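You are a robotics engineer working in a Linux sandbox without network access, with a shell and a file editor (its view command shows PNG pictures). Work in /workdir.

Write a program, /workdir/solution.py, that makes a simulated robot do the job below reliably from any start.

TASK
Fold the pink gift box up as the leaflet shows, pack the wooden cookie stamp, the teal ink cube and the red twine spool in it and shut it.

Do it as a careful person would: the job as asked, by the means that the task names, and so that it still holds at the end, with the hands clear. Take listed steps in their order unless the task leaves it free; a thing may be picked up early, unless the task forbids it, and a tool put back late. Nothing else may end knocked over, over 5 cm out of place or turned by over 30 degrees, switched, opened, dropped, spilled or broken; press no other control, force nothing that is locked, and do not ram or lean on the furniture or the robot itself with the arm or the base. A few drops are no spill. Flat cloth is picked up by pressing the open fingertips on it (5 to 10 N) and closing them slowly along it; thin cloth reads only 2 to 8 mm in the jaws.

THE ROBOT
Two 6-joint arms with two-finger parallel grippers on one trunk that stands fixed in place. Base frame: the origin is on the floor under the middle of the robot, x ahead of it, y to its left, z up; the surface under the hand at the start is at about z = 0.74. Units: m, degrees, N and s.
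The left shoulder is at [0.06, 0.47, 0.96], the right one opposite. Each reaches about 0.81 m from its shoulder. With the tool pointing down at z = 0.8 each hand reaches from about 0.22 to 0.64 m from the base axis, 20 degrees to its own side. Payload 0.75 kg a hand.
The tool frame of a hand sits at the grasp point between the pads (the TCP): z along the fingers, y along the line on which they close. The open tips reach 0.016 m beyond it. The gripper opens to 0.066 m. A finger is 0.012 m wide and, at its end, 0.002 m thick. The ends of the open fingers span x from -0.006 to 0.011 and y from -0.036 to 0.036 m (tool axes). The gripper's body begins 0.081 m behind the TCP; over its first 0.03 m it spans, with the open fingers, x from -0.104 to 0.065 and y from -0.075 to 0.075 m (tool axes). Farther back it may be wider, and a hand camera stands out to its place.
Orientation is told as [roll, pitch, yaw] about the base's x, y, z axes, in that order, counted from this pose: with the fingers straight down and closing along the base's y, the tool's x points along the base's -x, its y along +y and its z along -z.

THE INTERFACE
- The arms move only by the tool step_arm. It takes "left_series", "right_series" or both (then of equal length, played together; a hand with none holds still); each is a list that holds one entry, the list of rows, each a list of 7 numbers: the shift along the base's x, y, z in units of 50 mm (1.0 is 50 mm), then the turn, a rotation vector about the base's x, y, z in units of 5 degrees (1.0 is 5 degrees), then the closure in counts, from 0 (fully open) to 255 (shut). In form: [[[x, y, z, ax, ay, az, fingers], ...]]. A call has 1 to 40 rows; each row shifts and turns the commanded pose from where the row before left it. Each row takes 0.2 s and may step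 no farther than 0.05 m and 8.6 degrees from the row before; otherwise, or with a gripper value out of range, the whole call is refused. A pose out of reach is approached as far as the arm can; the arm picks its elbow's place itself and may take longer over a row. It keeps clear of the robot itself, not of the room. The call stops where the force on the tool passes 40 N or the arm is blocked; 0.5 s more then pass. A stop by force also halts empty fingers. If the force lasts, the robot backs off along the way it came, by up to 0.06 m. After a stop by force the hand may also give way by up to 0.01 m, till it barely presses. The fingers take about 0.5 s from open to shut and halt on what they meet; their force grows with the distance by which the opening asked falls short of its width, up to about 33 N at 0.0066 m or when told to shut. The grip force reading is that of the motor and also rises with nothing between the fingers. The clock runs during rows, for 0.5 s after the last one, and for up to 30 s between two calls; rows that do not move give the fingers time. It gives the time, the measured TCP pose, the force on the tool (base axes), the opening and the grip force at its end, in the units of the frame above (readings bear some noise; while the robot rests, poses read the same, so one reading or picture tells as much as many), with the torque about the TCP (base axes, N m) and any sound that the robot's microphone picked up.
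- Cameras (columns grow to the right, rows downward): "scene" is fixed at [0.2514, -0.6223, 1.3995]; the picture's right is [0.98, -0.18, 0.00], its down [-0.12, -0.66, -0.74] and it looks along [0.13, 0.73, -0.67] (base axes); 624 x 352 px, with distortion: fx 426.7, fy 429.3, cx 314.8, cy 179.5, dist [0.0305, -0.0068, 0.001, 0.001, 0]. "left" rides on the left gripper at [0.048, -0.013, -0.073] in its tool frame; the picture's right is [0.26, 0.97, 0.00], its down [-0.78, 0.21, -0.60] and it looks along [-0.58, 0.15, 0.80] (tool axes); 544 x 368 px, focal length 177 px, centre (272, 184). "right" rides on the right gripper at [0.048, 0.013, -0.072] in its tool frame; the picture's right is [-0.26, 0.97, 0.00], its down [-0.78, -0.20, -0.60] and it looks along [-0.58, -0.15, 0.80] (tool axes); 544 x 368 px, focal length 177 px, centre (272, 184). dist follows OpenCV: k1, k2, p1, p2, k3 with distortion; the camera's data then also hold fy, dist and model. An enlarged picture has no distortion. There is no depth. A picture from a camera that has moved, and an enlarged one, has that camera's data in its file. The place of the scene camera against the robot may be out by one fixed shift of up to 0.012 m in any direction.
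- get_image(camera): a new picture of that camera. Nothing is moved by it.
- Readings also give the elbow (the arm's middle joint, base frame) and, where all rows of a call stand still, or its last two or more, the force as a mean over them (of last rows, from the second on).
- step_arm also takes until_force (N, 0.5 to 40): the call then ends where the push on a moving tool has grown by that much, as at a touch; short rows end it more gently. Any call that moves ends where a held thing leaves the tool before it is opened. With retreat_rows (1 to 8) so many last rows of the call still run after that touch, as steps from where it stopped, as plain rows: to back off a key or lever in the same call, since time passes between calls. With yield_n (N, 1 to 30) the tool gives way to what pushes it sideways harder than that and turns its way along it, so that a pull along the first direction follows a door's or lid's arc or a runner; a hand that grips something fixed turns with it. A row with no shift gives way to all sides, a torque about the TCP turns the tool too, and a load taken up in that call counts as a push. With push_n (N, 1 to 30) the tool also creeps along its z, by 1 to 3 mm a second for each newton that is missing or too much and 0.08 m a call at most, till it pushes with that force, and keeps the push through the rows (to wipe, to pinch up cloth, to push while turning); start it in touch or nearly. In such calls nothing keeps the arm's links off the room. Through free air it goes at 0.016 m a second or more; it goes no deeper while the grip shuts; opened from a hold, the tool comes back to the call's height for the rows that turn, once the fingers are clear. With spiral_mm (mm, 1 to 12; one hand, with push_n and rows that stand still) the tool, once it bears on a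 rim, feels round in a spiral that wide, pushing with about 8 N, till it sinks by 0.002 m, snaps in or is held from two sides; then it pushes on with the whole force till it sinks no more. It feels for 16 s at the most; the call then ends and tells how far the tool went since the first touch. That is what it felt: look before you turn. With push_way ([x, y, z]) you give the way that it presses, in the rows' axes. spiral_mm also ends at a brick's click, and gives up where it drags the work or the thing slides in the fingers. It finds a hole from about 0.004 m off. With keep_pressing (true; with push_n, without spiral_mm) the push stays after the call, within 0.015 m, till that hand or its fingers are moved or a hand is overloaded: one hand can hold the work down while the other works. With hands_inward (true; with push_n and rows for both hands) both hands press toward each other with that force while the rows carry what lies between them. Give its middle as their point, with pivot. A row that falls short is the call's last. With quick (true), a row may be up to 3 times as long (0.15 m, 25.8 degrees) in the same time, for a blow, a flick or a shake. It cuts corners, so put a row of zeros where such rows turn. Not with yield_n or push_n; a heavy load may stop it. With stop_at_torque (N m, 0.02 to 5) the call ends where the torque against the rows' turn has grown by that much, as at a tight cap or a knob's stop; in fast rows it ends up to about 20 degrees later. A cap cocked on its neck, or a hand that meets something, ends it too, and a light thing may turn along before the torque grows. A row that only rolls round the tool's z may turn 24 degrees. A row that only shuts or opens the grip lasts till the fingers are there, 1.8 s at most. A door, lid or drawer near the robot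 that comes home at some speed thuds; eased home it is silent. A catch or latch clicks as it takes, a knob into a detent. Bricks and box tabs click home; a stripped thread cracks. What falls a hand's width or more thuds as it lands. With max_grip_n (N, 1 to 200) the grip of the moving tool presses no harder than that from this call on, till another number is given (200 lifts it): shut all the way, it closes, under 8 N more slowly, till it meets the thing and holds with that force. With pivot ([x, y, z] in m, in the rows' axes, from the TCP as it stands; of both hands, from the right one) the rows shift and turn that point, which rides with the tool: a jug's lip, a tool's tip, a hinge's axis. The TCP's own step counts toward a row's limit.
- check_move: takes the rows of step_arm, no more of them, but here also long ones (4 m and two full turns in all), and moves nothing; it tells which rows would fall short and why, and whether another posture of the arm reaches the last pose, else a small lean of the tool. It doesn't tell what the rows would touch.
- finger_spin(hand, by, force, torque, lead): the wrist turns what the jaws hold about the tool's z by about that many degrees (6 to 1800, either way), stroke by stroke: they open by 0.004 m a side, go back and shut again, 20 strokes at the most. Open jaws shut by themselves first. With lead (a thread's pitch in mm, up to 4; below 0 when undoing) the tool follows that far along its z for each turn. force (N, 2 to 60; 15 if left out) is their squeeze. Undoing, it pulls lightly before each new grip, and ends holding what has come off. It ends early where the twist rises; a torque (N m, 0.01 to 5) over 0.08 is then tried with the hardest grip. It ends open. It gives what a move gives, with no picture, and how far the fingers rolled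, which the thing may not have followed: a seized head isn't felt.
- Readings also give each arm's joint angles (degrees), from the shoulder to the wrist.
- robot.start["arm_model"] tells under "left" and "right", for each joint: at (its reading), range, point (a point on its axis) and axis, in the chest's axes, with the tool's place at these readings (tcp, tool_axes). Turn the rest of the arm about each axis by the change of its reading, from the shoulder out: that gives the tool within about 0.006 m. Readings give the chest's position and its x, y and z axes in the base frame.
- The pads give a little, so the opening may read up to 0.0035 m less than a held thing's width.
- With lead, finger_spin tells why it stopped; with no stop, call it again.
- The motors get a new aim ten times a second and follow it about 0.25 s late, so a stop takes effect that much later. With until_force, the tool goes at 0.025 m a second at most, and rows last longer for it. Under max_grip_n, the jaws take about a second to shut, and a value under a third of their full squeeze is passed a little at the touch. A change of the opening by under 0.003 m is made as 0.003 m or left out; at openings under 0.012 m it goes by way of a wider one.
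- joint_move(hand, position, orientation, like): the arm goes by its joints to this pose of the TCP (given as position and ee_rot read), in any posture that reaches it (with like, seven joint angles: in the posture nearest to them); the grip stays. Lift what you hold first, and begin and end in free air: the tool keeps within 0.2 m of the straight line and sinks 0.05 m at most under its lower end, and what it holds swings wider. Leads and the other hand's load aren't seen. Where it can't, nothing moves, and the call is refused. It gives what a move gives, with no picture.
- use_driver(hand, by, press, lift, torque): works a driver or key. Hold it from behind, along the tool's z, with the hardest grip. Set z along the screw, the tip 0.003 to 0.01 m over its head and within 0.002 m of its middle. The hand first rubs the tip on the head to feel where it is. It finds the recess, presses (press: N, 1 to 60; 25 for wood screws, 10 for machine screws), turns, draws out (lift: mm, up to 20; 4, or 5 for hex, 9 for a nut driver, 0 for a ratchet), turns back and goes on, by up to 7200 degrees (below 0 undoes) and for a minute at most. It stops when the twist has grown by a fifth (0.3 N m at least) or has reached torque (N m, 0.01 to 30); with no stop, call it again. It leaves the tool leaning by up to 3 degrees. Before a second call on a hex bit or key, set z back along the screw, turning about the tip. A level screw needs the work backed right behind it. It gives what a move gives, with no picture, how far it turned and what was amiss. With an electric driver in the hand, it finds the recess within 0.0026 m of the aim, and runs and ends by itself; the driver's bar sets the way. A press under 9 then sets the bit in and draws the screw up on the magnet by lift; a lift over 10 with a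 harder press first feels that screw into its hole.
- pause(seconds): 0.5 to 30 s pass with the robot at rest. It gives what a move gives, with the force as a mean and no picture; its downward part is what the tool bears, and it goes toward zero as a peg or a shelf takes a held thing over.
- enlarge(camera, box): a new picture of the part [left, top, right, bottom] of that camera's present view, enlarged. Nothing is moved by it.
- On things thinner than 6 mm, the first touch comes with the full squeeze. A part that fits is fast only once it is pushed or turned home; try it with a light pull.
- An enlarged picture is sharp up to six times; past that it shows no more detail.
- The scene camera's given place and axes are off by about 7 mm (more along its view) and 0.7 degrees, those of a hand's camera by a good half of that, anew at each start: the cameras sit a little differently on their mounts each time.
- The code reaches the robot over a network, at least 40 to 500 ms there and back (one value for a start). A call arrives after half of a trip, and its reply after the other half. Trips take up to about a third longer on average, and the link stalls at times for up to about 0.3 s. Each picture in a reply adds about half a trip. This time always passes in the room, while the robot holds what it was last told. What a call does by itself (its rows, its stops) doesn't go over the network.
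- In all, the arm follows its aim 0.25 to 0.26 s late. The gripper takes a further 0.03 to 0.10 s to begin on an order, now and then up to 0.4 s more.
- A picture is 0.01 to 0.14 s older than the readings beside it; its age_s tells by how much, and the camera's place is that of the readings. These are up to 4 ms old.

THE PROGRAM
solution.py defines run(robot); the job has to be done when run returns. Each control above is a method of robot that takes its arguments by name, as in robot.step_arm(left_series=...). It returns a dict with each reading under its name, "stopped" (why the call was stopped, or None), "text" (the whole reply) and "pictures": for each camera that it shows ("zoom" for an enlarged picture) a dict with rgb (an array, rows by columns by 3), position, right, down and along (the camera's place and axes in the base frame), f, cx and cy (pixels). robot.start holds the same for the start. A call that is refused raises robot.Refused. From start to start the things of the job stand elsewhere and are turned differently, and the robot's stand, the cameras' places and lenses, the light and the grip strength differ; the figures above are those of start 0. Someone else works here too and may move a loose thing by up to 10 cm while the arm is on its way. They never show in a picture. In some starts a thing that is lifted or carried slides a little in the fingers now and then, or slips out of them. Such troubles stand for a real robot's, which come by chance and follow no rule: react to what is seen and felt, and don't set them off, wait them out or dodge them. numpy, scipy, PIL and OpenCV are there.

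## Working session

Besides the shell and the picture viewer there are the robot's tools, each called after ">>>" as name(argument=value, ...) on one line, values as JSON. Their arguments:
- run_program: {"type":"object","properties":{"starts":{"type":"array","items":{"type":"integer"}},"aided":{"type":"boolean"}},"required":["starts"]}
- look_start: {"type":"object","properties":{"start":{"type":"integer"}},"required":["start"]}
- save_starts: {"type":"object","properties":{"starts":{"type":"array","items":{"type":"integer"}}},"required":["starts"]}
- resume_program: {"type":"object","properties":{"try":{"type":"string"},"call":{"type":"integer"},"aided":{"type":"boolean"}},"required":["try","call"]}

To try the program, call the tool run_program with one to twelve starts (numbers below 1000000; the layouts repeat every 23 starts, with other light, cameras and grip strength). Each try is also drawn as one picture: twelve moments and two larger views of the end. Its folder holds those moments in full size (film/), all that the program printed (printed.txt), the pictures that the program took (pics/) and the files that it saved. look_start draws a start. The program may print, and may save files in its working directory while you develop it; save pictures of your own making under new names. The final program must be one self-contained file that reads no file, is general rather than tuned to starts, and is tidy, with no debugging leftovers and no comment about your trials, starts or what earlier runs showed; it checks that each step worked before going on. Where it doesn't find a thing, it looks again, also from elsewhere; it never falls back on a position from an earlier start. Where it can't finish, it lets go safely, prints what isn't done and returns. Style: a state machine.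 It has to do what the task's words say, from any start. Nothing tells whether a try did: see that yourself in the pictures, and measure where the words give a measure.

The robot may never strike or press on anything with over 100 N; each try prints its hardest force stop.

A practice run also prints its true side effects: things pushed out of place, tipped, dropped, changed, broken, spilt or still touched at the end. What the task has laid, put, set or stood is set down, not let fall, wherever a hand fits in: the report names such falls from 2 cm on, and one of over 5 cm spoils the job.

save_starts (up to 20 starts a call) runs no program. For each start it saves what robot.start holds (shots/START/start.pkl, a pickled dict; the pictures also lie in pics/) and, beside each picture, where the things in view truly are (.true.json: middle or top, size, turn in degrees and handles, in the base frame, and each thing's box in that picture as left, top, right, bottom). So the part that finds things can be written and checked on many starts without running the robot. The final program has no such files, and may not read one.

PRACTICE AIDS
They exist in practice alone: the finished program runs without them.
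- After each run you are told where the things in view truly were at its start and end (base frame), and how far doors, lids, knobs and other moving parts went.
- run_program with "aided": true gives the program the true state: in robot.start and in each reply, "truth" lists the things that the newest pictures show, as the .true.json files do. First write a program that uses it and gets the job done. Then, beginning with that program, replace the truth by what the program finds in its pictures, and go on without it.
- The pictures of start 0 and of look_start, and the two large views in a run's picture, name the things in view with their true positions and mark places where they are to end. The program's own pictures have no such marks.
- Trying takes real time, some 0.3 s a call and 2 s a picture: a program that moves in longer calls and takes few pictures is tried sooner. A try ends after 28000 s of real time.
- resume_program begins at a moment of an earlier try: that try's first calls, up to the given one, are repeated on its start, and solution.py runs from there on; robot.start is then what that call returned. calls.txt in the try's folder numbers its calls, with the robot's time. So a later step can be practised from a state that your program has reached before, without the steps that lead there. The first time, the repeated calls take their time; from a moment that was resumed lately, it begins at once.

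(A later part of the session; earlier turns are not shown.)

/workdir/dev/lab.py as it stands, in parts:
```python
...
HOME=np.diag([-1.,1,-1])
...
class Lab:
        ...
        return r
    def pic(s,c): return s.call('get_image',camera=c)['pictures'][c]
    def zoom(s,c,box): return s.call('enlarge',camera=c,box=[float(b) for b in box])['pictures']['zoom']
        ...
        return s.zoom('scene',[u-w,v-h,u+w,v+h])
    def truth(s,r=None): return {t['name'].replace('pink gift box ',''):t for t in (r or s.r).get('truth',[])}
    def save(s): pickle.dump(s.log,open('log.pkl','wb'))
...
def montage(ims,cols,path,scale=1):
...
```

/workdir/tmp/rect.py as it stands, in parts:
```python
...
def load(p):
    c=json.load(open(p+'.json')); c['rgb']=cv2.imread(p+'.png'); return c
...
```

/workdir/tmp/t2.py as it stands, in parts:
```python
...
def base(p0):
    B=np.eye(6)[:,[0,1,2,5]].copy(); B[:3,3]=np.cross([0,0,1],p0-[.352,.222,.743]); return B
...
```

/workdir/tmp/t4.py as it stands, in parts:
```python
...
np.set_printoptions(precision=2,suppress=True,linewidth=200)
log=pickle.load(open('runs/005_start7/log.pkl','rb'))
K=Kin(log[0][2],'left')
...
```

```bash
cd /workdir; d=$(ls -d runs/* | tail -1); grep -v '^\.\.\.' $d/printed.txt
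```

```text
  3.0 [ 0.62 -0.26  0.09 -0.47  0.61  1.06] [ 0.05  0.74  0.11  0.44  0.14 -0.11]
  0.5 [ 0.52 -0.26 -0.01 -0.27  0.41  0.76] [ 0.15  0.54 -0.09  0.44 -0.26 -0.21]
  0.5 [ 0.72 -0.46 -0.11 -0.57  0.41  1.06] [ 0.35  0.44 -0.09  0.34 -0.06  0.19]
 -0.4 [ 0.32 -0.86 -0.61 -0.57  0.31  0.56] [-0.05  0.04 -0.49  0.24 -0.46 -0.21]
 -0.4 [-0.08 -1.26 -0.91 -0.67  0.11  0.16] [-0.15 -0.36 -0.89  0.14 -0.26 -0.31]
 -0.4 [ 0.12 -1.56 -1.31 -0.67  0.01  0.56] [-0.25 -0.76 -1.09 -0.06 -0.26 -0.51]
 -0.4 [ 0.02 -1.46 -1.11 -0.67  0.31  0.26] [-0.35 -0.76 -1.19  0.24 -0.26 -0.41]
 -0.4 [ 0.12 -1.56 -1.21 -0.67  0.11  0.56] [-0.05 -0.66 -1.19 -0.06 -0.36 -0.21]
 -0.4 [ 0.12 -1.66 -1.31 -0.67  0.11  0.46] [-0.25 -0.76 -1.09  0.14 -0.26 -0.31]
 -3.0 [ 0.22 -1.56 -1.21 -0.87 -0.09  0.66] [-0.15 -0.76 -1.29  0.04 -0.46 -0.51]
 -0.5 [ 0.22 -1.36 -1.11 -0.87  0.11  0.96] [-0.05 -0.76 -1.19  0.14 -0.36 -0.01]
  0.4 [ 0.62 -0.96 -0.61 -0.87  0.51  1.26] [ 0.25 -0.36 -0.69  0.24 -0.16  0.39]
  0.4 [ 0.52 -0.56 -0.31 -0.47  0.11  0.76] [ 0.15  0.04 -0.39  0.34 -0.36 -0.11]
  0.4 [ 0.62 -0.26 -0.11 -0.47  0.51  0.96] [ 0.05  0.44 -0.59  0.24 -0.56 -0.01]
  0.4 [ 0.62 -0.26 -0.21 -0.47  0.41  1.36] [ 0.05  0.54 -0.29  0.44 -0.16  0.19]
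  0.4 [ 0.62 -0.26 -0.11 -0.57  0.41  1.16] [ 0.25  0.54 -0.39  0.14 -0.26  0.09]
  0.4 [ 0.62 -0.36 -0.21 -0.57  0.41  0.96] [ 0.05  0.64 -0.09  0.24 -0.16  0.09]
  3.0 [ 0.32 -0.76 -0.41 -0.47  0.21  0.86] [ 0.15  0.44 -0.49  0.34 -0.16 -0.01]
loop [ 0.02  1.36 -0.91 -0.57 -0.41  0.36] [-0.35  0.76 -1.19  0.14  0.16 -0.41]
loop [ 0.12  1.36 -1.21 -0.57 -0.11  0.36] [-0.25  0.26 -0.69 -0.26  0.06  0.09]
loop [ 0.02  0.96 -0.91 -0.57 -0.31  0.76] [-0.25 -0.04 -0.49 -0.16  0.26 -0.41]
0.765 [0.3601, 0.419, 0.7721] [-1.2, 0.0, -0.5] [1.2, 0.0, 2.4]
0.76 [0.36, 0.4189, 0.7664] [-1.2, 0.1, -0.4] [1.1, -0.4, 3.2]
0.755 [0.3594, 0.419, 0.7619] [-1.2, 0.1, -0.3] [1.7, -0.5, 3.0]
0.75 [0.3595, 0.4191, 0.758] [-1.2, 0.0, -0.3] [1.0, -1.0, 3.0]
0.745 [0.3595, 0.4191, 0.7558] [-1.2, 0.0, -0.3] [-1.6, -0.2, 12.1]
0.74 [0.3597, 0.4193, 0.7554] [-1.3, 0.0, -0.3] [-5.2, 0.8, 28.9]
STOP stopped in row 1 (left hand): the force on the tool passed its limit at 52 N (the readings are from after the stop); the commanded pose is now the measured one
0.735 [0.3598, 0.4178, 0.7558] [-1.3, -0.1, -0.7] [-1.1, 0.3, 2.1]
0.73 [0.36, 0.4182, 0.7554] [-1.3, -0.2, -0.6] [-6.3, 0.6, 18.7]
STOP stopped in row 1 (left hand): the force on the tool passed its limit at 43 N (the readings are from after the stop); the commanded pose is now the measured one
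0.72 [0.3599, 0.4181, 0.7556] [-1.3, -0.1, -0.6] [-2.4, -0.1, 5.6]
[0.3568, 0.4186, 0.8082]
t: 82.2
left_position: [0.3649, 0.418, 0.7577]
left_ee_rot: [-1.3, -0.7, -0.4]
left_ft_force: [3.0, 0.1, 3.3]
left_wrist_torque: [0.08, 0.1, 0.02]
left_finger_gap: 0.0
left_gripper_force: 0.1
left_joint angles: [9.0, 20.5, 0.0, 130.5, 2.5, 28.1, 6.4]
left_elbow: [0.219, 0.445, 1.22]
right_position: [0.3572, -0.1493, 0.878]
right_ee_rot: [-0.1, 0.4, -0.3]
right_ft_force: [-1.1, -1.8, -0.4]
right_wrist_torque: [0.0, -0.05, -0.02]
right_finger_gap: 0.0661
right_gripper_force: 0.1
right_joint angles: [47.1, 22.8, 0.0, 94.1, 0.2, 63.5, 47.2]
right_elbow: [0.176, -0.345, 1.2141]
left joints allow a turn about the tool's z of: [180.0, -170.0]
chest position: [-0.0, -0.0002, 0.96]
chest axes: [[1.0,
[0.3647, 0.418, 0.7575] [-1.3, -0.7, -0.4] [2.1, -0.3, 3.3]
[0.3638, 0.4179, 0.7574] [-1.3, -0.6, -0.5] [3.9, -1.5, -1.0]
[0.3623, 0.4181, 0.7573] [-1.2, -0.2, -0.5] [3.4, -0.8, -3.0]
[0.3615, 0.4181, 0.7573] [-1.2, 0.0, -0.5] [4.0, -2.4, -3.8]
[0.3591, 0.4181, 0.7795] [-1.2, 0.5, -0.8] [1.3, 0.5, -5.3]
```

```bash
cd /workdir
mkdir -p src; cat > src/a_geometry.py <<'E'
import time

import cv2
import numpy as np
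from scipy.ndimage import map_coordinates
from scipy.spatial.transform import Rotation

MM = 0.001
TABLE = 0.74
CARD = 0.003
SIDES = ("left", "right")
X, Y, Z = np.eye(3)
DOWN = np.diag([-1.0, 1.0, -1.0])          # tool axes with the fingers straight down
TIP = np.array([0.0025, 0.0, 0.016])       # middle of the fingertips in the tool frame
OPEN_GAP = 0.066


def unit(v):
    v = np.asarray(v, float)
    return v / np.linalg.norm(v)


def cross(a, b):
    a, b = np.asarray(a, float), np.asarray(b, float)
    return a[..., [1, 2, 0]] * b[..., [2, 0, 1]] - a[..., [2, 0, 1]] * b[..., [1, 2, 0]]


def rotation(v):
    """Matrix of a rotation vector."""
    x, y, z = v
    angle = (x * x + y * y + z * z) ** 0.5
    if angle < 1e-12:
        return np.eye(3)
    k = np.array([[0, -z, y], [z, 0, -x], [-y, x, 0]]) / angle
    return np.eye(3) + np.sin(angle) * k + (1 - np.cos(angle)) * k @ k


def turn(axis, degrees):
    return rotation(np.asarray(axis, float) * np.radians(degrees))


def rotvec(matrix):
    return Rotation.from_matrix(matrix).as_rotvec()


def frame(position=(0, 0, 0), axes=None):
    t = np.eye(4)
    t[:3, 3] = position
    if axes is not None:
        t[:3, :3] = axes
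    return t


def apply(t, points):
    return np.asarray(points, float) @ t[:3, :3].T + t[:3, 3]


def inverse(t):
    return frame(-t[:3, :3].T @ t[:3, 3], t[:3, :3].T)


def blend(a, b, share):
    step = rotvec(b[:3, :3] @ a[:3, :3].T)
    return frame(a[:3, 3] + share * (b[:3, 3] - a[:3, 3]), rotation(share * step) @ a[:3, :3])


def apart(a, b):
    """Distance (m) and angle (degrees) between two frames."""
    cosine = (np.trace(a[:3, :3].T @ b[:3, :3]) - 1) / 2
    return np.linalg.norm(a[:3, 3] - b[:3, 3]), np.degrees(np.arccos(np.clip(cosine, -1, 1)))


def tool_axes(along, closing):
    """Tool axes with the fingers pointing along one direction and closing near another."""
    z = unit(along)
    y = unit(closing - np.dot(closing, z) * z)
    return np.column_stack([cross(y, z), y, z])


E
cat > src/b_arm.py <<'E'
class Chain:
    """Kinematics of one arm, up to the middle of its fingertips."""

    JOINTS = [0, 1, 3, 4, 5, 6]

    def __init__(self, start, side):
        model = start["arm_model"][side]
        chest = np.array(start["chest position"])
        self.rest = np.radians(model["at"])[self.JOINTS]
        self.limits = np.radians(model["range"])[self.JOINTS]
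        self.points = np.array(model["point"])[self.JOINTS] + chest
        self.axes = np.array([unit(model["axis"][j]) for j in self.JOINTS])
        axes = Rotation.from_matrix(np.array(model["tool_axes"]).T).as_matrix()
        self.tip = frame(np.array(model["tcp"]) + chest, axes) @ frame(TIP)

    def links(self, q):
        """Tip frame, and each joint's point and axis."""
        r, t = np.eye(3), np.zeros(3)
        points, axes = np.empty((6, 3)), np.empty((6, 3))
        for j in range(6):
            points[j], axes[j] = r @ self.points[j] + t, r @ self.axes[j]
            r = r @ rotation(self.axes[j] * (q[j] - self.rest[j]))
            t = points[j] - r @ self.points[j]
        return frame(t, r) @ self.tip, points, axes

    def forward(self, q):
        return self.links(q)[0]

    def jacobian(self, q):
        pose, points, axes = self.links(q)
        return pose, np.vstack([cross(axes, pose[:3, 3] - points).T, axes.T])

    def solve(self, goal, q):
        """Joint angles nearest to q for a tip frame, and what is still missing (m)."""
        weights = np.array([1, 1, 1, 0.3, 0.3, 0.3])
        for _ in range(40):
            pose, jac = self.jacobian(q)
            miss = np.r_[goal[:3, 3] - pose[:3, 3], rotvec(goal[:3, :3] @ pose[:3, :3].T)] * weights
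            if np.abs(miss).max() < 5e-6:
                break
            jac = jac * weights[:, None]
            step = np.linalg.solve(jac.T @ jac + 1e-5 * np.eye(6), jac.T @ miss)
            q = np.clip(q + step * min(1, 0.4 / np.abs(step).max()), *self.limits.T)
        return q, np.linalg.norm(miss)


class Arm:
    """One arm: its calibration, its commanded pose and the play of its joints."""

    FRICTION = np.radians([0.2, 0.62, 0.5, 0.15, 0.15, 0.2])

    def __init__(self, start, side):
        self.side = side
        self.chain = Chain(start, side)
        self.offset = np.zeros(6)              # true joint angles less the readings
        self.mount = np.zeros(6)               # shift and turn of the camera on its mount
        self.read(start)
        self.command = frame(self.reading[:3, 3], DOWN)
        self.sag = np.zeros(6)                 # lead of the command without friction
        self.sense = np.zeros(6)               # which way each joint last went
        self.aim = self.q + self.offset
        self.grip = 0

    def read(self, reply):
        angles = Rotation.from_euler("xyz", reply[self.side + "_ee_rot"], degrees=True)
        self.reading = frame(reply[self.side + "_position"], angles.as_matrix() @ DOWN) @ frame(TIP)
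        coarse = np.radians(reply[self.side + "_joint angles"])[Chain.JOINTS]
        pose, jac = self.chain.jacobian(coarse)
        miss = self.reading[:3, 3] - pose[:3, 3]
        self.q = coarse + jac[:3].T @ np.linalg.solve(jac[:3] @ jac[:3].T + 1e-4 * np.eye(3), miss)
        self.gap = reply[self.side + "_finger_gap"]
        self.force = np.array(reply[self.side + "_ft_force"])

    @property
    def pose(self):
        """Where the fingertips truly are."""
        return self.chain.forward(self.q + self.offset)

    @property
    def target(self):
        """Where the fingertips were last sent."""
        return self.chain.forward(self.aim)

    def row(self, aim, grip):
        """The step_arm row that brings the true joint angles to aim."""
        moved = aim - self.aim
        self.sense = np.clip(self.sense + moved / np.radians(0.06), -1, 1)
        self.aim, self.grip = aim, grip
        goal = self.chain.forward(aim - self.offset + self.sag + self.sense * self.FRICTION)
        old, new = self.command @ frame(-TIP), goal @ frame(-TIP)
        self.command = goal
        shift = (new[:3, 3] - old[:3, 3]) / 0.05
        spin = np.degrees(rotvec(new[:3, :3] @ old[:3, :3].T)) / 5
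        return [float(v) for v in np.r_[shift, spin]] + [int(round(grip))]

    def learn_sag(self, share):
        """After a move through free air, take up what the joints still lack."""
        self.sag += share * (self.aim - self.offset - self.q)

    def restart(self):
        """After a stop the command is the reading."""
        self.command = self.reading
        self.aim = self.q + self.offset
        self.sense = np.zeros(6)


E
cat > src/c_blank.py <<'E'
def mirrored(half):
    return half + [(x, -y) for x, y in half[::-1] if y != 0]


HALF_OUTLINE = [
    (-111.8, 0), (-113.1, 5), (-116.8, 8.6), (-121.7, 9.8), (-121.7, 90), (-119.5, 90), (-118.2, 120),
    (-104, 145), (-66.3, 145), (-61.5, 140.5), (-61, 93), (-59.5, 95), (-59.8, 157.5), (-56, 157.5),
    (-53.3, 224), (-42.5, 224), (-40, 226.6), (-22, 226.6), (-19.5, 224), (19.5, 224), (22, 226.6),
    (40, 226.6), (42.5, 224), (53.3, 224), (56, 157.5), (59.8, 157.5), (59.5, 95), (61, 93),
    (61.5, 140.5), (66.3, 145), (104, 145), (118.2, 120), (119.5, 92), (122, 90), (124.5, 84),
    (126.5, 93), (130, 100.8), (140.4, 113.6), (154.3, 125.3), (172.5, 137), (211, 137), (230, 84),
    (238, 84), (238, 78.7), (272, 78.7), (282, 77), (290, 71), (294, 63), (295, 55), (295, 0)]
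OUTLINE = np.array(mirrored(HALF_OUTLINE)) * MM


def outline_samples(step=0.005):
    """Points along the flat blank's top edge, with their outward normals."""
    points, normals = [], []
    for a, b in zip(OUTLINE, np.roll(OUTLINE, -1, 0)):
        length = np.linalg.norm(b - a)
        in_slit = max(abs(abs(a[0]) - 0.0605), abs(abs(b[0]) - 0.0605)) < 0.002
        if length < step or in_slit:
            continue
        count = int(length / step)
        for share in (np.arange(count) + 0.5) / count:
            points.append([*(a + share * (b - a)), CARD])
            normals.append([(a - b)[1] / length, (b - a)[0] / length, 0])
    return np.array(points), np.array(normals)


EDGE_POINTS, EDGE_NORMALS = outline_samples()


def lying(x, y, yaw):
    """Frame of a thing that lies on the table."""
    return frame([x, y, TABLE], rotation([0, 0, yaw]))


E
cat > src/d_vision.py <<'E'
class View:
    """A picture with its camera; a hand's view keeps the arm's reading for later correction."""

    def __init__(self, picture, arm=None):
        self.rgb = picture["rgb"].astype(np.float32)
        self.focal = np.array([picture["f"], picture.get("fy", picture["f"])])
        self.centre = np.array([picture["cx"], picture["cy"]]) - 0.5
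        self.dist = picture.get("dist", np.zeros(5))
        axes = np.column_stack([picture["right"], picture["down"], picture["along"]])
        self.given = frame(picture["position"], Rotation.from_matrix(axes).as_matrix())
        self.pose = self.given
        self.arm = arm
        if arm:
            self.q, self.gap = arm.q.copy(), arm.gap
            self.seat = inverse(arm.chain.forward(self.q)) @ self.given
            self.pose = self.corrected(arm.offset, arm.mount)

    def corrected(self, offset, mount):
        seat = frame(self.seat[:3, 3] + mount[:3], rotation(mount[3:]) @ self.seat[:3, :3])
        return self.arm.chain.forward(self.q + offset) @ seat

    def project(self, points, pose=None):
        """Pixels and depths of points in the base frame."""
        pose = self.pose if pose is None else pose
        local = (points - pose[:3, 3]) @ pose[:3, :3]
        flat = local[..., :2] / np.maximum(local[..., 2:], 1e-3)
        r2 = np.minimum((flat ** 2).sum(-1, keepdims=True), 2.0)
        flat = flat * (1 + self.dist[0] * r2 + self.dist[1] * r2 ** 2)
        return self.centre + self.focal * flat, local[..., 2]

    def sample(self, image, pixels):
        return map_coordinates(image, [pixels[..., 1], pixels[..., 0]], order=1, cval=np.nan)


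def find_outline(view, pose, box, reach):
    """Where the flat blank's edge shows within reach pixels of where it is expected."""
    points, normals = apply(box, EDGE_POINTS), EDGE_NORMALS @ box[:3, :3].T
    pixels, depth = view.project(points, pose)
    along = view.project(points + 1e-4 * cross(Z, normals), pose)[0] - pixels
    out = np.column_stack([along[:, 1], -along[:, 0]])
    out /= np.linalg.norm(out, axis=1, keepdims=True) + 1e-12
    out *= np.sign(((view.project(points + 1e-4 * normals, pose)[0] - pixels) * out).sum(1))[:, None]
    steps = np.arange(-reach - 3, reach + 3.01, 0.5)
    line = pixels[:, None] + out[:, None] * steps[:, None]
    pink = view.sample(view.rgb[..., 0] - view.rgb[..., 1], line)
    red = view.sample(view.rgb[..., 0], line)
    at = np.nan_to_num(pink[:, 4:-8] - pink[:, 8:-4]).argmax(1) + 6
    rows = np.arange(len(points))[:, None]
    window = pink[rows, at[:, None] + np.arange(-5, 6)]
    inner, outer = window[:, :1], window[:, -1:]
    shift = steps[at] + (np.clip((window - outer) / (inner - outer + 1e-6), -0.1, 1.1).sum(1) - 5.5) / 2
    lit = np.minimum(red[rows[:, 0], at + 6], red[rows[:, 0], at - 5]) > 0.6 * np.nanmax(red, initial=1) * 0.8
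    good = (depth > 0.02) & ((inner - outer)[:, 0] > 20) & lit & np.isfinite(shift)
    return np.flatnonzero(good), (pixels + out * shift[:, None])[good], out[good]


def robust_fit(residuals, start, spread, scale, rounds=6, prior=None):
    """Gauss-Newton with outlier weights and a prior of the given spread."""
    x = np.array(start, float)
    prior = x.copy() if prior is None else prior
    for _ in range(rounds):
        miss = residuals(x)
        jac = np.column_stack([(residuals(x + 1e-5 * e) - miss) / 1e-5 for e in np.eye(len(x))])
        weight = 1 / (1 + (miss / scale) ** 2) / scale ** 2
        normal = jac.T @ (jac * weight[:, None]) + np.diag(1 / spread ** 2)
        x -= np.linalg.solve(normal, jac.T @ (weight * miss) + (x - prior) / spread ** 2)
    return x


def lock_on(view, box):
    """Edge matches of one view, found by letting its camera drift toward the blank."""
    x = np.zeros(6)

    def pose(x):
        return frame(view.pose[:3, 3] + x[:3], rotation(x[3:]) @ view.pose[:3, :3])

    for reach in (24, 14, 7, 3):
        index, pixels, out = find_outline(view, pose(x), box, reach)
        if len(index) < 25:
            return None
        points = apply(box, EDGE_POINTS[index])

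        def misses(x):
            return ((view.project(points, pose(x))[0] - pixels) * out).sum(1)

        x = robust_fit(misses, x, np.r_[[0.004] * 3, [0.03] * 3], max(0.5, reach / 4), 4, np.zeros(6))
    return (index, pixels, out) if np.median(np.abs(misses(x))) < 0.5 else None


def calibrate(arms, views, place):
    """Fit joint offsets, camera mounts and the blank's place to views of the flat blank."""
    found = [(view, lock_on(view, lying(*place))) for view in views]
    found = [(view, match) for view, match in found if match]
    slot = {arm.side: 3 + 13 * k for k, arm in enumerate(arms)}
    x = np.concatenate([place] + [np.r_[arm.offset, arm.mount, 0] for arm in arms])
    prior = np.r_[place, np.zeros(13 * len(arms))]
    per_arm = np.r_[np.radians([0.5, 0.5, 0.5, 2, 2, 2]), [0.004] * 3, np.radians([0.4] * 3), 0.5]
    spread = np.concatenate([[0.05, 0.05, 0.2]] + [per_arm] * len(arms))

    def misses(x):
        box, parts = lying(*x[:3]), []
        for view, (index, pixels, out) in found:
            own = x[slot[view.arm.side]:]
            seen = view.project(apply(box, EDGE_POINTS[index]), view.corrected(own[:6], own[6:12]))[0]
            parts.append(((seen - pixels) * out).sum(1) + own[12])
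        return np.concatenate(parts)

    for scale in (8, 2, 0.8):
        x = robust_fit(misses, x, spread, scale, 3, prior)
    for arm in arms:
        own = x[slot[arm.side]:]
        arm.aim = arm.aim + own[:6] - arm.offset
        arm.offset, arm.mount = own[:6].copy(), own[6:12].copy()
    return x[:3], np.median(np.abs(misses(x))), [view for view, _ in found]


E
cat > src/e_motion.py <<'E'
class Trouble(Exception):
    """A step did not work."""


def closure(gap):
    return 255 * (1 - np.clip(gap / OPEN_GAP, 0, 1))


class Body:
    """Both arms and the cameras."""

    def __init__(self, robot):
        self.robot = robot
        self.arms = {side: Arm(robot.start, side) for side in SIDES}
        self.left, self.right = self.arms["left"], self.arms["right"]

    def call(self, name, **arguments):
        reply = getattr(self.robot, name)(**arguments)
        if "left_position" in reply:
            for arm in self.arms.values():
                arm.read(reply)
        return reply

    def look(self, camera):
        return View(self.call("get_image", camera=camera)["pictures"][camera], self.arms.get(camera))

    def trace(self, arm, poses, speed, gap=None, start=None):
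        """Joint angles and closures, one a row, along straight lines through the poses."""
        q = arm.aim if start is None else start
        here, path = arm.chain.forward(q), []
        grip = arm.grip if gap is None else closure(gap)
        for pose in poses:
            distance, angle = apart(here, pose)
            count = int(np.ceil(max(distance / (0.2 * speed), angle / min(6.5, 15 + 150 * speed), 1e-6)))
            for k in range(1, count + 1):
                q, miss = arm.chain.solve(blend(here, pose, k / count), q)
                if miss > 0.002:
                    raise Trouble(f"the {arm.side} hand does not reach {np.round(pose[:3, 3], 3)}")
                path.append((q, grip))
            here = pose
        return path

    def play(self, paths, **options):
        """Run joint paths, given by arm; tells why it was stopped, if it was."""
        length = max(len(path) for path in paths.values())
        for first in range(0, length, 40):
            rows = range(first, min(first + 40, length))
            series = {arm.side + "_series": [[arm.row(*path[min(k, len(path) - 1)]) for k in rows]]
                      for arm, path in paths.items()}
            reply = self.call("step_arm", **series, **options)
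            if reply["stopped"]:
                for arm in paths:
                    arm.restart()
                return reply["stopped"]
        return None

    def move(self, arm, poses, speed=0.1, gap=None, **options):
        return self.play({arm: self.trace(arm, poses, speed, gap)}, **options)

    def settle(self, arm, within=0.0008, tries=3):
        """In free air, close in on the last target."""
        for _ in range(tries):
            if apart(arm.pose, arm.target)[0] < within:
                break
            lack = arm.aim - arm.offset - arm.q
            arm.learn_sag(0.7)
            arm.sense = np.where(np.abs(lack) > np.radians(0.12), np.sign(lack), arm.sense)
            self.play({arm: [(arm.aim, arm.grip)] * 2})


E
cat > dev/dv.py <<'E'
"""Development harness: loads the source parts, logs calls."""
import glob, pickle, sys, os
for _f in sorted(glob.glob('/workdir/src/[a-x]_*.py')): exec(compile(open(_f).read(),_f,'exec'))
from lab import montage
np.set_printoptions(precision=2,suppress=True,linewidth=200)
SHORT=lambda n:n.replace('pink gift box ','').replace('pink gift box','box').replace('left ','L').replace('right ','R').replace(' wall','').replace(' ','_')
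class Logged:
    def __init__(s,robot): s.r=robot; s.start=robot.start; s.Refused=robot.Refused; s.log=[('start',{},robot.start)]; s.T={}; s.n=0; s.note(robot.start)
    def note(s,r):
        s.seen={SHORT(t['name']):t for t in r.get('truth',[])}; s.T.update(s.seen)
    def __getattr__(s,name):
        def f(**kw):
            r=getattr(s.r,name)(**kw); s.log.append((name,kw,r)); s.n+=1; s.note(r)
            if r.get('stopped'): print('  [%d] stopped:'%s.n,r['stopped'][:150])
            for k in r:
                if 'sound' in k or 'hear' in k or 'mic' in k: print('  [%d] SOUND'%s.n,k,r[k])
            return r
        return f
    def angles(s): return ' '.join('%s=%.0f'%(n,t['now']) for n,t in s.seen.items() if 'now' in t and abs(t['now'])>.5)+(' | box %s yaw %.0f tilt %s'%(s.seen['box']['centre'],s.seen['box']['yaw']+90,s.seen['box']['tilt']) if 'box' in s.seen else '')
    def save(s): pickle.dump(s.log,open('log.pkl','wb'))
def zoom_at(B,sc,P,size):
    v=View(sc); (u,w_),d=v.project(np.array(P,float)); w=size*v.focal[0]/d/2; h=w*352/624
    u=np.clip(u,w,624-w); w_=np.clip(w_,h,352-h)
    return B.call('enlarge',camera='scene',box=[float(x) for x in(u-w,w_-h,u+w,w_+h)])['pictures']['zoom']
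def pics(run,sel=None):
    log=pickle.load(open(run+'/log.pkl','rb'))
    return [p['rgb'] for l in log[1:] for k,p in l[2].get('pictures',{}).items() if sel is None or k in sel]
def lastrun(): return sorted(glob.glob('/workdir/runs/*'))[-1]
E
cat > solution.py <<'E'
import sys; sys.path.insert(0,'/workdir/dev')
from dv import *
def run(robot):
    R=Logged(robot); B=Body(R)
    try:
        b=R.T['box']; place=np.array([*b['centre'][:2],np.radians(b['yaw']+90)]); box=lying(*place)
        views=[]
        B.move(B.left,[frame([.33,.35,.95],DOWN)],.2)
        for arm,sg in((B.right,-1),(B.left,1)):
            for (x,y,z,yaw,tx,ty) in [(0,60,180,-45,0,0),(0,90,130,-90,10,0),(30,100,110,-20,-30,0),(60,120,150,-120,-20,10),(-10,60,100,30,-20,0),(50,150,90,-70,-45,0),(0,80,120,10,0,-25),(80,60,140,-60,-15,25)]:
                if sg<0: y+=20; tx-=12
                T=box@frame(np.array([x,sg*y,z])*MM,turn(X,sg*tx)@turn(Y,ty)@turn(Z,sg*yaw)@DOWN)
                try: B.move(arm,[T],.15)
                except Trouble as e: print(e); continue
                e0=(arm.pose-arm.target)[:3,3]*1e3
                arm.learn_sag(.5); B.call('pause',seconds=.5); views.append(B.look(arm.side)); print(e0,np.degrees(arm.sag))
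            B.move(arm,[frame([.35,sg*.3,.95],DOWN)],.2)
        t=time.process_time()
        place,med,used=calibrate([B.left,B.right],views,place)
        print(place*[1e3,1e3,57.3],med,len(used),time.process_time()-t)
        for a in B.arms.values(): print(np.degrees(a.offset),a.mount[:3]*1e3,np.degrees(a.mount[3:]))
        pickle.dump((B.arms,place,R.n),open('/workdir/tmp/cal1.pkl','wb')); print('calls',R.n)
    finally: R.save()
E
```

```text
(no output)
```

>>> run_program(starts=[1], aided=true)

```text
start 1: the program ran to its end; ended at 81 s after 48 calls; force stops 0; side effects: none; picture: runs/007_start1/film.png
truly, at the start (base frame, m): pink gift box middle [0.297, 0.128, 0.741], turned -98.0 degrees; wooden cookie stamp middle [0.381, -0.301, 0.753], turned 43.0 degrees; pink gift box inside top [0.301, 0.127, 0.743], turned -98.0 degrees; teal ink cube middle [0.329, -0.246, 0.753], turned 43.0 degrees; red twine spool middle [0.278, -0.192, 0.753], turned 43.0 degrees; narrow kit tray middle [0.329, -0.246, 0.745], turned 43.0 degrees; pink gift box right inner wall middle [0.27, -0.065, 0.741], turned to 0.0 degrees (shut 90.0, open 0.0); pink gift box right outer wall middle [0.28, 0.004, 0.741], turned to -0.0 degrees (shut 90.0, open 0.0); pink gift box right wall top middle [0.275, -0.031, 0.741], turned to 0.0 degrees (shut 90.0, open 0.0); pink gift box right back ear middle [0.37, 0.0, 0.741], turned to 0.0 degrees (shut 90.0, open 0.0); pink gift box right front ear middle [0.193, 0.025, 0.741], turned to -0.0 degrees (shut 90.0, open 0.0); pink gift box back wall middle [0.387, 0.115, 0.741], turned to -0.0 degrees (shut 90.0, open 0.0); pink gift box front wall middle [0.208, 0.14, 0.741], turned to 0.0 degrees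 (shut 90.0, open 0.0); pink gift box right lid wing middle [0.461, -0.002, 0.741], turned to 0.0 degrees (shut 90.0, open 0.0); pink gift box lid middle [0.475, 0.103, 0.741], turned to -0.0 degrees (shut 90.0, open 0.0); pink gift box left outer wall middle [0.315, 0.251, 0.741], turned to -0.0 degrees (shut 90.0, open 0.0)
truly, at the end (base frame, m): pink gift box middle [0.297, 0.128, 0.741], turned -98.0 degrees; wooden cookie stamp middle [0.381, -0.301, 0.753], turned 43.0 degrees; pink gift box inside top [0.301, 0.127, 0.743], turned -98.0 degrees; teal ink cube middle [0.329, -0.246, 0.753], turned 43.0 degrees; red twine spool middle [0.278, -0.192, 0.753], turned 43.0 degrees; pink gift box left inner wall middle [0.324, 0.32, 0.741], turned to 0.0 degrees (shut 90.0, open 0.0); pink gift box left wall top middle [0.319, 0.286, 0.741], turned to 0.0 degrees (shut 90.0, open 0.0); narrow kit tray middle [0.329, -0.246, 0.745], turned 43.0 degrees; pink gift box left outer wall middle [0.315, 0.251, 0.741], turned to -0.0 degrees (shut 90.0, open 0.0); pink gift box left back ear middle [0.402, 0.23, 0.741], turned to 0.0 degrees (shut 90.0, open 0.0); pink gift box left front ear middle [0.225, 0.255, 0.741], turned to -0.0 degrees (shut 90.0, open 0.0); pink gift box left lid wing middle [0.49, 0.207, 0.741], turned to 0.0 degrees (shut 90.0, open 0.0); pink gift box back wall middle [0.387, 0.115, 0.741], turned to -0.0 degrees (shut 90.0, open 0.0); pink gift box front wall middle [0.208, 0.14, 0.741], turned to 0.0 degrees (shut 90.0, open 0.0); pink gift box lid middle [0.475, 0.103, 0.741], turned to -0.0 degrees (shut 90.0, open 0.0); pink gift box right inner wall middle [0.27, -0.065, 0.741], turned to 0.0 degrees (shut 90.0, open 0.0)
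truly, parts that move: pink gift box right inner wall turns from 90 (shut) to 0 (open) degrees: 0 at the start, 0 to 0 on the way, 0 at the end; pink gift box right outer wall turns from 90 (shut) to 0 (open) degrees: -0 at the start, -0 to -0 on the way, -0 at the end; pink gift box right wall top turns from 90 (shut) to 0 (open) degrees: 0 at the start, 0 to 0 on the way, 0 at the end; pink gift box right back ear turns from 90 (shut) to 0 (open) degrees: 0 at the start, 0 to 0 on the way, 0 at the end; pink gift box right front ear turns from 90 (shut) to 0 (open) degrees: -0 at the start, -0 to -0 on the way, -0 at the end; pink gift box back wall turns from 90 (shut) to 0 (open) degrees: -0 at the start, -0 to -0 on the way, -0 at the end; pink gift box front wall turns from 90 (shut) to 0 (open) degrees: 0 at the start, 0 to 0 on the way, 0 at the end; pink gift box right lid wing turns from 90 (shut) to 0 (open) degrees: 0 at the start, 0 to 0 on the way, 0 at the end
[-1.61 -1.83 -6.14] [-0.06 -0.64  0.66  0.08 -0.95 -0.15]
[ 1.46 -2.28 -3.25] [ 0.05 -0.85  0.74  0.11 -1.15  0.  ]
[ 0.41 -4.77 -2.49] [ 0.   -0.7   0.52  1.92 -0.87 -1.73]
[-2.56  1.67 -0.83] [-0.   -0.82  0.5   1.34 -1.   -1.39]
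[-0.75 -1.54  1.11] [ 0.01 -0.7   0.52  1.56 -1.35 -1.44]
[ 1.02 -5.27 -3.12] [-0.12 -0.32  0.29  1.8  -0.08 -1.83]
the right hand does not reach [0.28 0.03 0.86]
[-3.25  1.37 -2.81] [-0.07 -0.75  0.56  1.12 -0.47 -1.23]
[-3.18  3.16  1.97] [ 0.03 -0.07  0.28 -0.1  -1.01  0.05]
[-1.66  1.56  1.91] [ 0.01  0.04  0.3  -0.14 -1.4   0.08]
[-0.58  3.87  1.86] [-0.04  0.44  0.24  0.86 -1.42 -0.72]
[-1.35 -0.12 -2.43] [-0.05  0.17  0.32  0.81 -1.63 -0.89]
[-1.11  1.53  2.06] [-0.11  0.54  0.08  1.06 -1.55 -1.11]
[ 0.75  1.77 -0.56] [-0.09  0.71 -0.08  1.12 -1.17 -1.52]
[-4.86 -0.16 -1.75] [-0.17  0.67  0.    0.03 -1.45  0.03]
[ 0.87  0.59 -6.38] [-0.14  0.21  0.13  0.1  -1.39 -0.24]
[293.39 127.93  -7.77] 0.20062266715532817 15 0.959996169
[-0.66 -0.34  0.34  1.37  1.49 -0.59] [ 4.74 -0.21 -0.74] [-0.21 -0.42 -0.01]
[-0.34 -0.22  0.25  1.18  1.16  1.85] [-9.16 -0.68  8.48] [-0.51 -0.03  0.06]
calls 48
```

```bash
cd /workdir; cat > tmp/t6.py <<'E'
import sys; sys.path.insert(0,'/workdir/dev')
from dv import *
def gravity(ch,q):
    T,P,A=ch.links(q); pp=T[:3,3]; RR=T[:3,:3]
    masses=[(1,.79,(P[1]+P[2])*.5+.2*(P[2]-P[1])),(2,.32,(P[2]+P[3])/2),(3,.41,P[3]+.5*(P[4]-P[3])),(4,.12,P[4]+.4*(P[5]-P[4])),(5,.6,pp+RR@[-.015,0,-.115])]
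    return np.array([sum(m*cross(x-P[j],[0,0,-9.81])@A[j] for k,m,x in masses if k>=j) for j in range(6)])
for run,sides in (('runs/007_start1',SIDES),('runs/005_start7',['left'])):
  log=pickle.load(open(run+'/log.pkl','rb'))
  for side in sides:
    a=Arm(log[0][2],side); C=a.reading@frame(-TIP); print(side,log[0][2][side+'_ee_rot']); qc=a.q.copy(); s=np.zeros(6); rows=[]
    for l in log[1:]:
        if l[0]=='step_arm' and side+'_series' in l[1]:
            for r in l[1][side+'_series'][0]:
                C=frame(C[:3,3]+np.array(r[:3])*.05,rotation(np.radians(r[3:6])*5)@C[:3,:3])
                q2,_=a.chain.solve(C@frame(TIP),qc); s=np.clip(s+(q2-qc)/Arm.FRICTION,-1,1); qc=q2
        if l[0]=='pause':
            a.read(l[2]); T,J=a.chain.jacobian(a.q); 
            if abs(a.q[4])>.4: rows.append((qc-a.q,s.copy(),J,C.copy(),gravity(a.chain,a.q)))
    A=[];b=[]
    for e,s,J,C,g in rows:
        M=np.eye(6); M[3:,3:]=C[:3,:3]; M[:3,3:]=np.array([cross(C[:3,k],C[:3,:3]@TIP) for k in range(3)]).T
        A.append(np.hstack([-np.linalg.solve(J,M),np.diag(s),np.diag(g)[:,1:5]])); b.append(e)
    A=np.vstack(A);b=np.hstack(b); x=np.linalg.solve(A.T@A+1e-2*np.eye(16),A.T@b)
    print(' dp',x[:3]*1e3,'dR(tool)',x[3:6]*57.3,'fr',x[6:12]*57.3,'grav deg/Nm',x[12:]*57.3,'rms',np.sqrt(((A@x-b).reshape(-1,6)**2).mean(0))*57.3)
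E
python3 tmp/t6.py
```

```text
left [1.3, 0.7, -0.2]
 dp [-0.25 -0.52 10.06] dR(tool) [ 1.38 -0.78 -0.12] fr [ 0.23  0.68  0.51 -0.04 -0.02  0.18] grav deg/Nm [-0.16 -0.15 -0.6  -0.21] rms [0.08 0.13 0.17 0.18 0.11 0.15]
right [-0.8, 0.9, 0.2]
 dp [1.49 1.06 8.65] dR(tool) [-0.87 -1.08  0.1 ] fr [0.08 0.33 0.22 0.2  0.01 0.33] grav deg/Nm [-0.13 -0.17 -1.33 -1.12] rms [0.15 0.12 0.17 0.12 0.1  0.12]
left [0.9, 0.8, -0.1]
 dp [ 2.01 -1.44  6.83] dR(tool) [ 0.98 -0.73  0.03] fr [0.27 0.6  0.45 0.19 0.12 0.28] grav deg/Nm [-0.14 -0.25 -0.58 -0.92] rms [0.11 0.28 0.27 0.15 0.21 0.19]
```

```bash
cd /workdir; python3 - <<'E'
import re
s=open('src/b_arm.py').read()
s=s.replace('''    def solve(self, goal, q):''','''    def droop(self, q):
        """How far the arm's own weight pulls each joint past its command."""
        pose, points, axes = self.links(q)
        weights = [(1, 0.79, 0.3 * points[1] + 0.7 * points[2]), (2, 0.32, (points[2] + points[3]) / 2),
                   (3, 0.41, (points[3] + points[4]) / 2), (4, 0.12, points[4]),
                   (5, 0.6, apply(pose, [-0.015, 0, -0.115]))]
        torque = sum(cross(at - points, -9.81 * mass * Z) * (np.arange(6) <= last)[:, None]
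                     for last, mass, at in weights)
        return (torque * axes).sum(1) * np.radians([0, 0.145, 0.19, 0.8, 0.8, 0])

    def solve(self, goal, q):''')
s=s.replace("self.command = frame(self.reading[:3, 3], DOWN)","self.command = frame(self.chain.forward(self.q - self.chain.droop(self.q))[:3, 3], DOWN)")
s=s.replace("goal = self.chain.forward(aim - self.offset + self.sag + self.sense * self.FRICTION)","lead = self.sag + self.sense * self.FRICTION - self.chain.droop(aim)\n        goal = self.chain.forward(aim - self.offset + lead)")
s=s.replace("[0.2, 0.62, 0.5, 0.15, 0.15, 0.2]","[0.2, 0.58, 0.45, 0.15, 0.1, 0.22]")
s=s.replace("# lead of the command without friction","# lead of the command that the model misses")
open('src/b_arm.py','w').write(s)
E
cat >> dev/dv.py <<'E'
os.makedirs('/workdir/ckpt',exist_ok=True)
def checkpoint(name,R,B,**extra):
    pickle.dump((B.arms,extra,R.n,R.T),open('/workdir/ckpt/%s.pkl'%name,'wb')); print('CKPT',name,os.path.basename(os.getcwd()),R.n)
def restore(name,robot):
    R=Logged(robot); arms,extra,R.n,T=pickle.load(open('/workdir/ckpt/%s.pkl'%name,'rb')); R.T={**T,**R.T}
    B=Body.__new__(Body); B.robot=R; B.arms=arms; B.left,B.right=arms['left'],arms['right']
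    return R,B,extra
def hand(box,p,az,tilt,roll=0):
    """tip at p (mm, box frame, z from table); body leans toward azimuth az by tilt; roll 0: closing line in the lean plane."""
    return box@frame(np.array(p,float)*MM,turn(Z,az)@turn(Y,tilt)@turn(Z,roll-90)@DOWN)
def finger(T,gap,which=1):
    """pose such that the finger at tool y=which*gap/2 has its inner tip edge at T."""
    return T@frame([0,-which*gap/2,0])
def rel(box,arm): return apply(inverse(box),arm.pose[:3,3])*1e3
def cal_quick(R,B):
    b=R.T['box']; place=np.array([*b['centre'][:2],np.radians(b['yaw']+90)]); box=lying(*place); views=[]
    B.move(B.left,[frame([.33,.35,.95],DOWN)],.2)
    for arm,sg in((B.right,-1),(B.left,1)):
        E=[]
        for (x,y,z,yaw,tx,ty) in [(0,60,180,-45,0,0),(0,90,130,-90,10,0),(30,100,110,-20,-30,0),(60,120,150,-120,-20,10),(-10,60,100,30,-20,0),(50,150,90,-70,-45,0),(0,80,120,10,0,-25),(80,60,140,-60,-15,25)]:
            if sg<0: y+=20; tx-=12
            T=box@frame(np.array([x,sg*y,z])*MM,turn(X,sg*tx)@turn(Y,ty)@turn(Z,sg*yaw)@DOWN)
            try: B.move(arm,[T],.15)
            except Trouble as e: continue
            B.call('pause',seconds=.5); views.append(B.look(arm.side)); E.append((arm.pose-arm.target)[:3,3])
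        arm.command[:3,3]+=np.mean(E,0); print('err',np.mean(E,0)*1e3,np.std(E,0)*1e3)
        B.move(arm,[frame([.35,sg*.3,.95],DOWN)],.2)
    place,med,used=calibrate([B.left,B.right],views,place); print(place*[1e3,1e3,57.3],med,len(used))
    return place
E
cat > solution.py <<'E'
import sys; sys.path.insert(0,'/workdir/dev')
from dv import *
def run(robot):
    R=Logged(robot); B=Body(R); sc=robot.start['pictures']['scene']; sc={**sc}
    try:
        place=cal_quick(R,B); box=lying(*place); L,Rt=B.left,B.right
        checkpoint('cal1',R,B,place=place,sc=sc)
        B.move(Rt,[hand(box,(0,-40,80),-110,30,180),hand(box,(0,-40,12),-110,30,180)],.12,gap=0); B.settle(Rt); print('R',rel(box,Rt))
        for z in (6,3,0,-3): B.move(Rt,[hand(box,(0,-40,z),-110,30,180)],.02); print('R',z,rel(box,Rt),Rt.force)
        g=.03
        F=lambda y,z,t=45:finger(hand(box,(0,y,z),90,t),g,1)
        fp=lambda:apply(inverse(box)@L.pose,[0,g/2,0])*1e3
        B.move(L,[F(236,80),F(236,10)],.12,gap=g); B.settle(L); print('L',fp())
        for z in (5,2,0,-2): B.move(L,[F(234,z)],.02); print('L',z,fp(),L.force)
        zoom_at(B,sc,apply(box,[0,.2,.02]),.25)
        checkpoint('e1',R,B,place=place,sc=sc)
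        for y in (228,224,221,218,214,208):
            B.move(L,[F(y,-1)],.02); B.look('left'); print(y,fp(),L.force,R.angles())
        zoom_at(B,sc,apply(box,[0,.2,.02]),.25)
        for y,z in ((208,5),(205,15),(198,35)):
            B.move(L,[F(y,z)],.02); B.look('left'); print(y,fp(),L.force,R.angles())
        zoom_at(B,sc,apply(box,[0,.2,.02]),.25)
    finally: R.save()
E
```

```text
(no output)
```

>>> run_program(starts=[1], aided=true)

```text
start 1: the program ran to its end; ended at 117 s after 85 calls; force stops 0; side effects: gift box is still touched; picture: runs/008_start1/film.png
truly, at the start (base frame, m): pink gift box middle [0.297, 0.128, 0.741], turned -98.0 degrees; wooden cookie stamp middle [0.381, -0.301, 0.753], turned 43.0 degrees; pink gift box inside top [0.301, 0.127, 0.743], turned -98.0 degrees; teal ink cube middle [0.329, -0.246, 0.753], turned 43.0 degrees; red twine spool middle [0.278, -0.192, 0.753], turned 43.0 degrees; narrow kit tray middle [0.329, -0.246, 0.745], turned 43.0 degrees; pink gift box right inner wall middle [0.27, -0.065, 0.741], turned to 0.0 degrees (shut 90.0, open 0.0); pink gift box right outer wall middle [0.28, 0.004, 0.741], turned to -0.0 degrees (shut 90.0, open 0.0); pink gift box right wall top middle [0.275, -0.031, 0.741], turned to 0.0 degrees (shut 90.0, open 0.0); pink gift box right back ear middle [0.37, 0.0, 0.741], turned to 0.0 degrees (shut 90.0, open 0.0); pink gift box right front ear middle [0.193, 0.025, 0.741], turned to -0.0 degrees (shut 90.0, open 0.0); pink gift box back wall middle [0.387, 0.115, 0.741], turned to -0.0 degrees (shut 90.0, open 0.0); pink gift box front wall middle [0.208, 0.14, 0.741], turned to 0.0 degrees (shut 90.0, open 0.0); pink gift box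 right lid wing middle [0.461, -0.002, 0.741], turned to 0.0 degrees (shut 90.0, open 0.0); pink gift box lid middle [0.475, 0.103, 0.741], turned to -0.0 degrees (shut 90.0, open 0.0); pink gift box left outer wall middle [0.315, 0.251, 0.741], turned to -0.0 degrees (shut 90.0, open 0.0)
truly, at the end (base frame, m): pink gift box middle [0.297, 0.117, 0.741], turned -97.0 degrees; wooden cookie stamp middle [0.381, -0.301, 0.753], turned 43.0 degrees; pink gift box inside top [0.301, 0.117, 0.743], turned -97.0 degrees; teal ink cube middle [0.329, -0.246, 0.753], turned 43.0 degrees; pink gift box left inner wall middle [0.322, 0.31, 0.742], turned to 0.0 degrees (shut 90.0, open 0.0); pink gift box left wall top middle [0.317, 0.276, 0.742], turned to -0.0 degrees (shut 90.0, open 0.0); pink gift box right outer wall middle [0.281, -0.007, 0.742], turned to 0.0 degrees (shut 90.0, open 0.0); pink gift box back wall middle [0.387, 0.106, 0.741], turned to -0.0 degrees (shut 90.0, open 0.0); pink gift box front wall middle [0.207, 0.129, 0.742], turned to 0.0 degrees (shut 90.0, open 0.0); pink gift box left outer wall middle [0.313, 0.241, 0.742], turned to 0.0 degrees (shut 90.0, open 0.0); pink gift box right back ear middle [0.37, -0.009, 0.742], turned to 0.0 degrees (shut 90.0, open 0.0); pink gift box right front ear middle [0.194, 0.014, 0.742], turned to 0.0 degrees (shut 90.0, open 0.0); pink gift box right wall top middle [0.276, -0.041, 0.742], turned to -0.0 degrees (shut 90.0, open 0.0); pink gift box left back ear middle [0.4, 0.221, 0.742], turned to 0.0 degrees (shut 90.0, open 0.0); pink gift box left front ear middle [0.223, 0.244, 0.742], turned to 0.0 degrees (shut 90.0, open 0.0); pink gift box right inner wall middle [0.272, -0.075, 0.742],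 turned to -0.0 degrees (shut 90.0, open 0.0)
truly, parts that move: pink gift box right inner wall turns from 90 (shut) to 0 (open) degrees: 0 at the start, 0 to 0 on the way, -0 at the end; pink gift box right outer wall turns from 90 (shut) to 0 (open) degrees: -0 at the start, -0 to -0 on the way, 0 at the end; pink gift box right wall top turns from 90 (shut) to 0 (open) degrees: 0 at the start, 0 to 0 on the way, -0 at the end; pink gift box right back ear turns from 90 (shut) to 0 (open) degrees: 0 at the start, 0 to 0 on the way, 0 at the end; pink gift box right front ear turns from 90 (shut) to 0 (open) degrees: -0 at the start, -0 to -0 on the way, 0 at the end; pink gift box back wall turns from 90 (shut) to 0 (open) degrees: -0 at the start, -0 to -0 on the way, -0 at the end; pink gift box front wall turns from 90 (shut) to 0 (open) degrees: 0 at the start, 0 to 0 on the way, 0 at the end; pink gift box right lid wing turns from 90 (shut) to 0 (open) degrees: 0 at the start, 0 to 0 on the way, 0 at the end
err [-0.85 -0.01 -0.75] [0.78 0.38 1.3 ]
err [-0.73  0.36 -1.42] [0.44 0.4  0.62]
[293.61 127.8   -7.75] 0.2089216292449652 15
CKPT cal1 008_start1 48
R [  0.67 -40.94  11.03]
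R 6 [  1.12 -37.33   8.83] [-0.9 -4.8  3.6]
R 3 [  1.23 -37.32   6.03] [-0.4 -3.8  3.3]
R 0 [  1.1  -37.58   3.63] [ -3.3 -10.    4. ]
R -3 [  1.14 -36.66   3.63] [ -3.1 -10.3   7.6]
L [  2.   237.14   9.75]
L 5 [  2.06 234.53   5.16] [-3.   1.2  3.9]
L 2 [  1.71 234.39   2.16] [-2.8  0.5  4.2]
L 0 [  1.62 234.47   1.65] [-5.2  3.8 10.8]
L -2 [  1.63 234.77   1.58] [-6.1  5.  17.8]
CKPT e1 008_start1 65
228 [  2.79 233.63   1.84] [3.1 5.8 0.3]  | box [0.298, 0.13, 0.741] yaw -8 tilt 0
224 [  2.75 227.08   1.83] [4.3 5.3 2. ]  | box [0.298, 0.13, 0.741] yaw -8 tilt 0
221 [  2.88 226.9    1.83] [4.1 6.4 3.8]  | box [0.298, 0.13, 0.741] yaw -8 tilt 0
218 [  4.44 225.14   1.91] [5.4 8.1 3.3]  | box [0.298, 0.128, 0.741] yaw -8 tilt 0
214 [  5.   221.43   1.89] [4.9 6.8 2.4]  | box [0.298, 0.125, 0.741] yaw -8 tilt 0
208 [  5.8  216.73   1.89] [6.  7.  0.5]  | box [0.297, 0.12, 0.741] yaw -8 tilt 0
208 [  1.8  212.64   4.59] [ 3.8  3.2 -5.3]  | box [0.297, 0.117, 0.741] yaw -7 tilt 0
205 [  0.41 205.12  15.01] [ 4.7  0.3 -6.1]  | box [0.297, 0.117, 0.741] yaw -7 tilt 0
198 [  0.14 198.45  34.59] [ 4.6  0.8 -6.2]  | box [0.297, 0.117, 0.741] yaw -7 tilt 0
```

```bash
cd /workdir; cat > dev/show.py <<'E'
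import sys; sys.path.insert(0,'/workdir/dev')
from dv import *
# usage: show.py cams idx cols scale [run]
a=sys.argv[1:]; run=a[4] if len(a)>4 else lastrun()
ims=pics(run,a[0].split(',')); print(len(ims),'pictures')
if len(a)>1 and a[1]!='all': ims=[ims[int(i)] for i in a[1].split(',')] if ':' not in a[1] else eval('ims[%s]'%a[1])
montage([(255*(i/255)**.75).astype(np.uint8) for i in ims],int(a[2]) if len(a)>2 else 3,'/workdir/tmp/a.png',float(a[3]) if len(a)>3 else .7)
E
python3 dev/show.py zoom all 3 .8
```

```text
3 pictures
```

View /workdir/tmp/a.png

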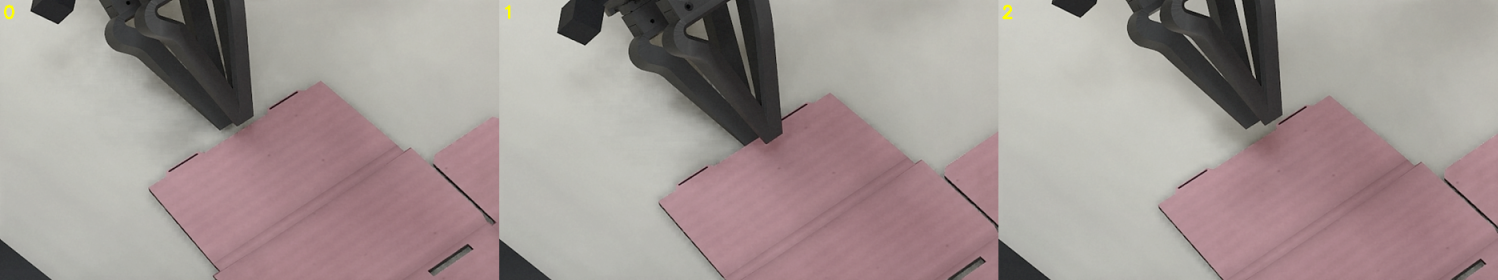

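```bash
cd /workdir; python3 -c "
import pickle
log=pickle.load(open('runs/008_start1/log.pkl','rb'))
for i,l in enumerate(log):
    if i>50 and l[0]=='step_arm': print(i,l[2]['right_position'],l[2]['right_ft_force'],len(l[2].get('truth',[])))
" | awk 'NR%2==0'
```

```text
52 [0.2863, 0.084, 0.7666] [-2.9, -8.5, 3.7] 16
54 [0.2871, 0.0873, 0.7615] [-0.4, -3.8, 3.3] 16
56 [0.287, 0.088, 0.7591] [-3.1, -10.3, 7.6] 16
58 [0.2871, 0.0886, 0.7588] [-1.8, -6.8, 6.7] 16
60 [0.2872, 0.0888, 0.7588] [-1.5, -6.2, 6.9] 16
62 [0.2872, 0.0889, 0.7588] [-2.0, -5.3, 6.5] 16
64 [0.2873, 0.089, 0.7587] [-1.6, -5.8, 6.0] 16
68 [0.2873, 0.0896, 0.7587] [-1.6, -5.4, 5.7] 16
72 [0.2874, 0.0897, 0.7588] [-0.6, -5.0, 5.9] 16
76 [0.2876, 0.0897, 0.7589] [-2.2, -6.1, 7.8] 16
81 [0.2876, 0.0897, 0.7588] [0.0, -3.9, 5.1] 16
```

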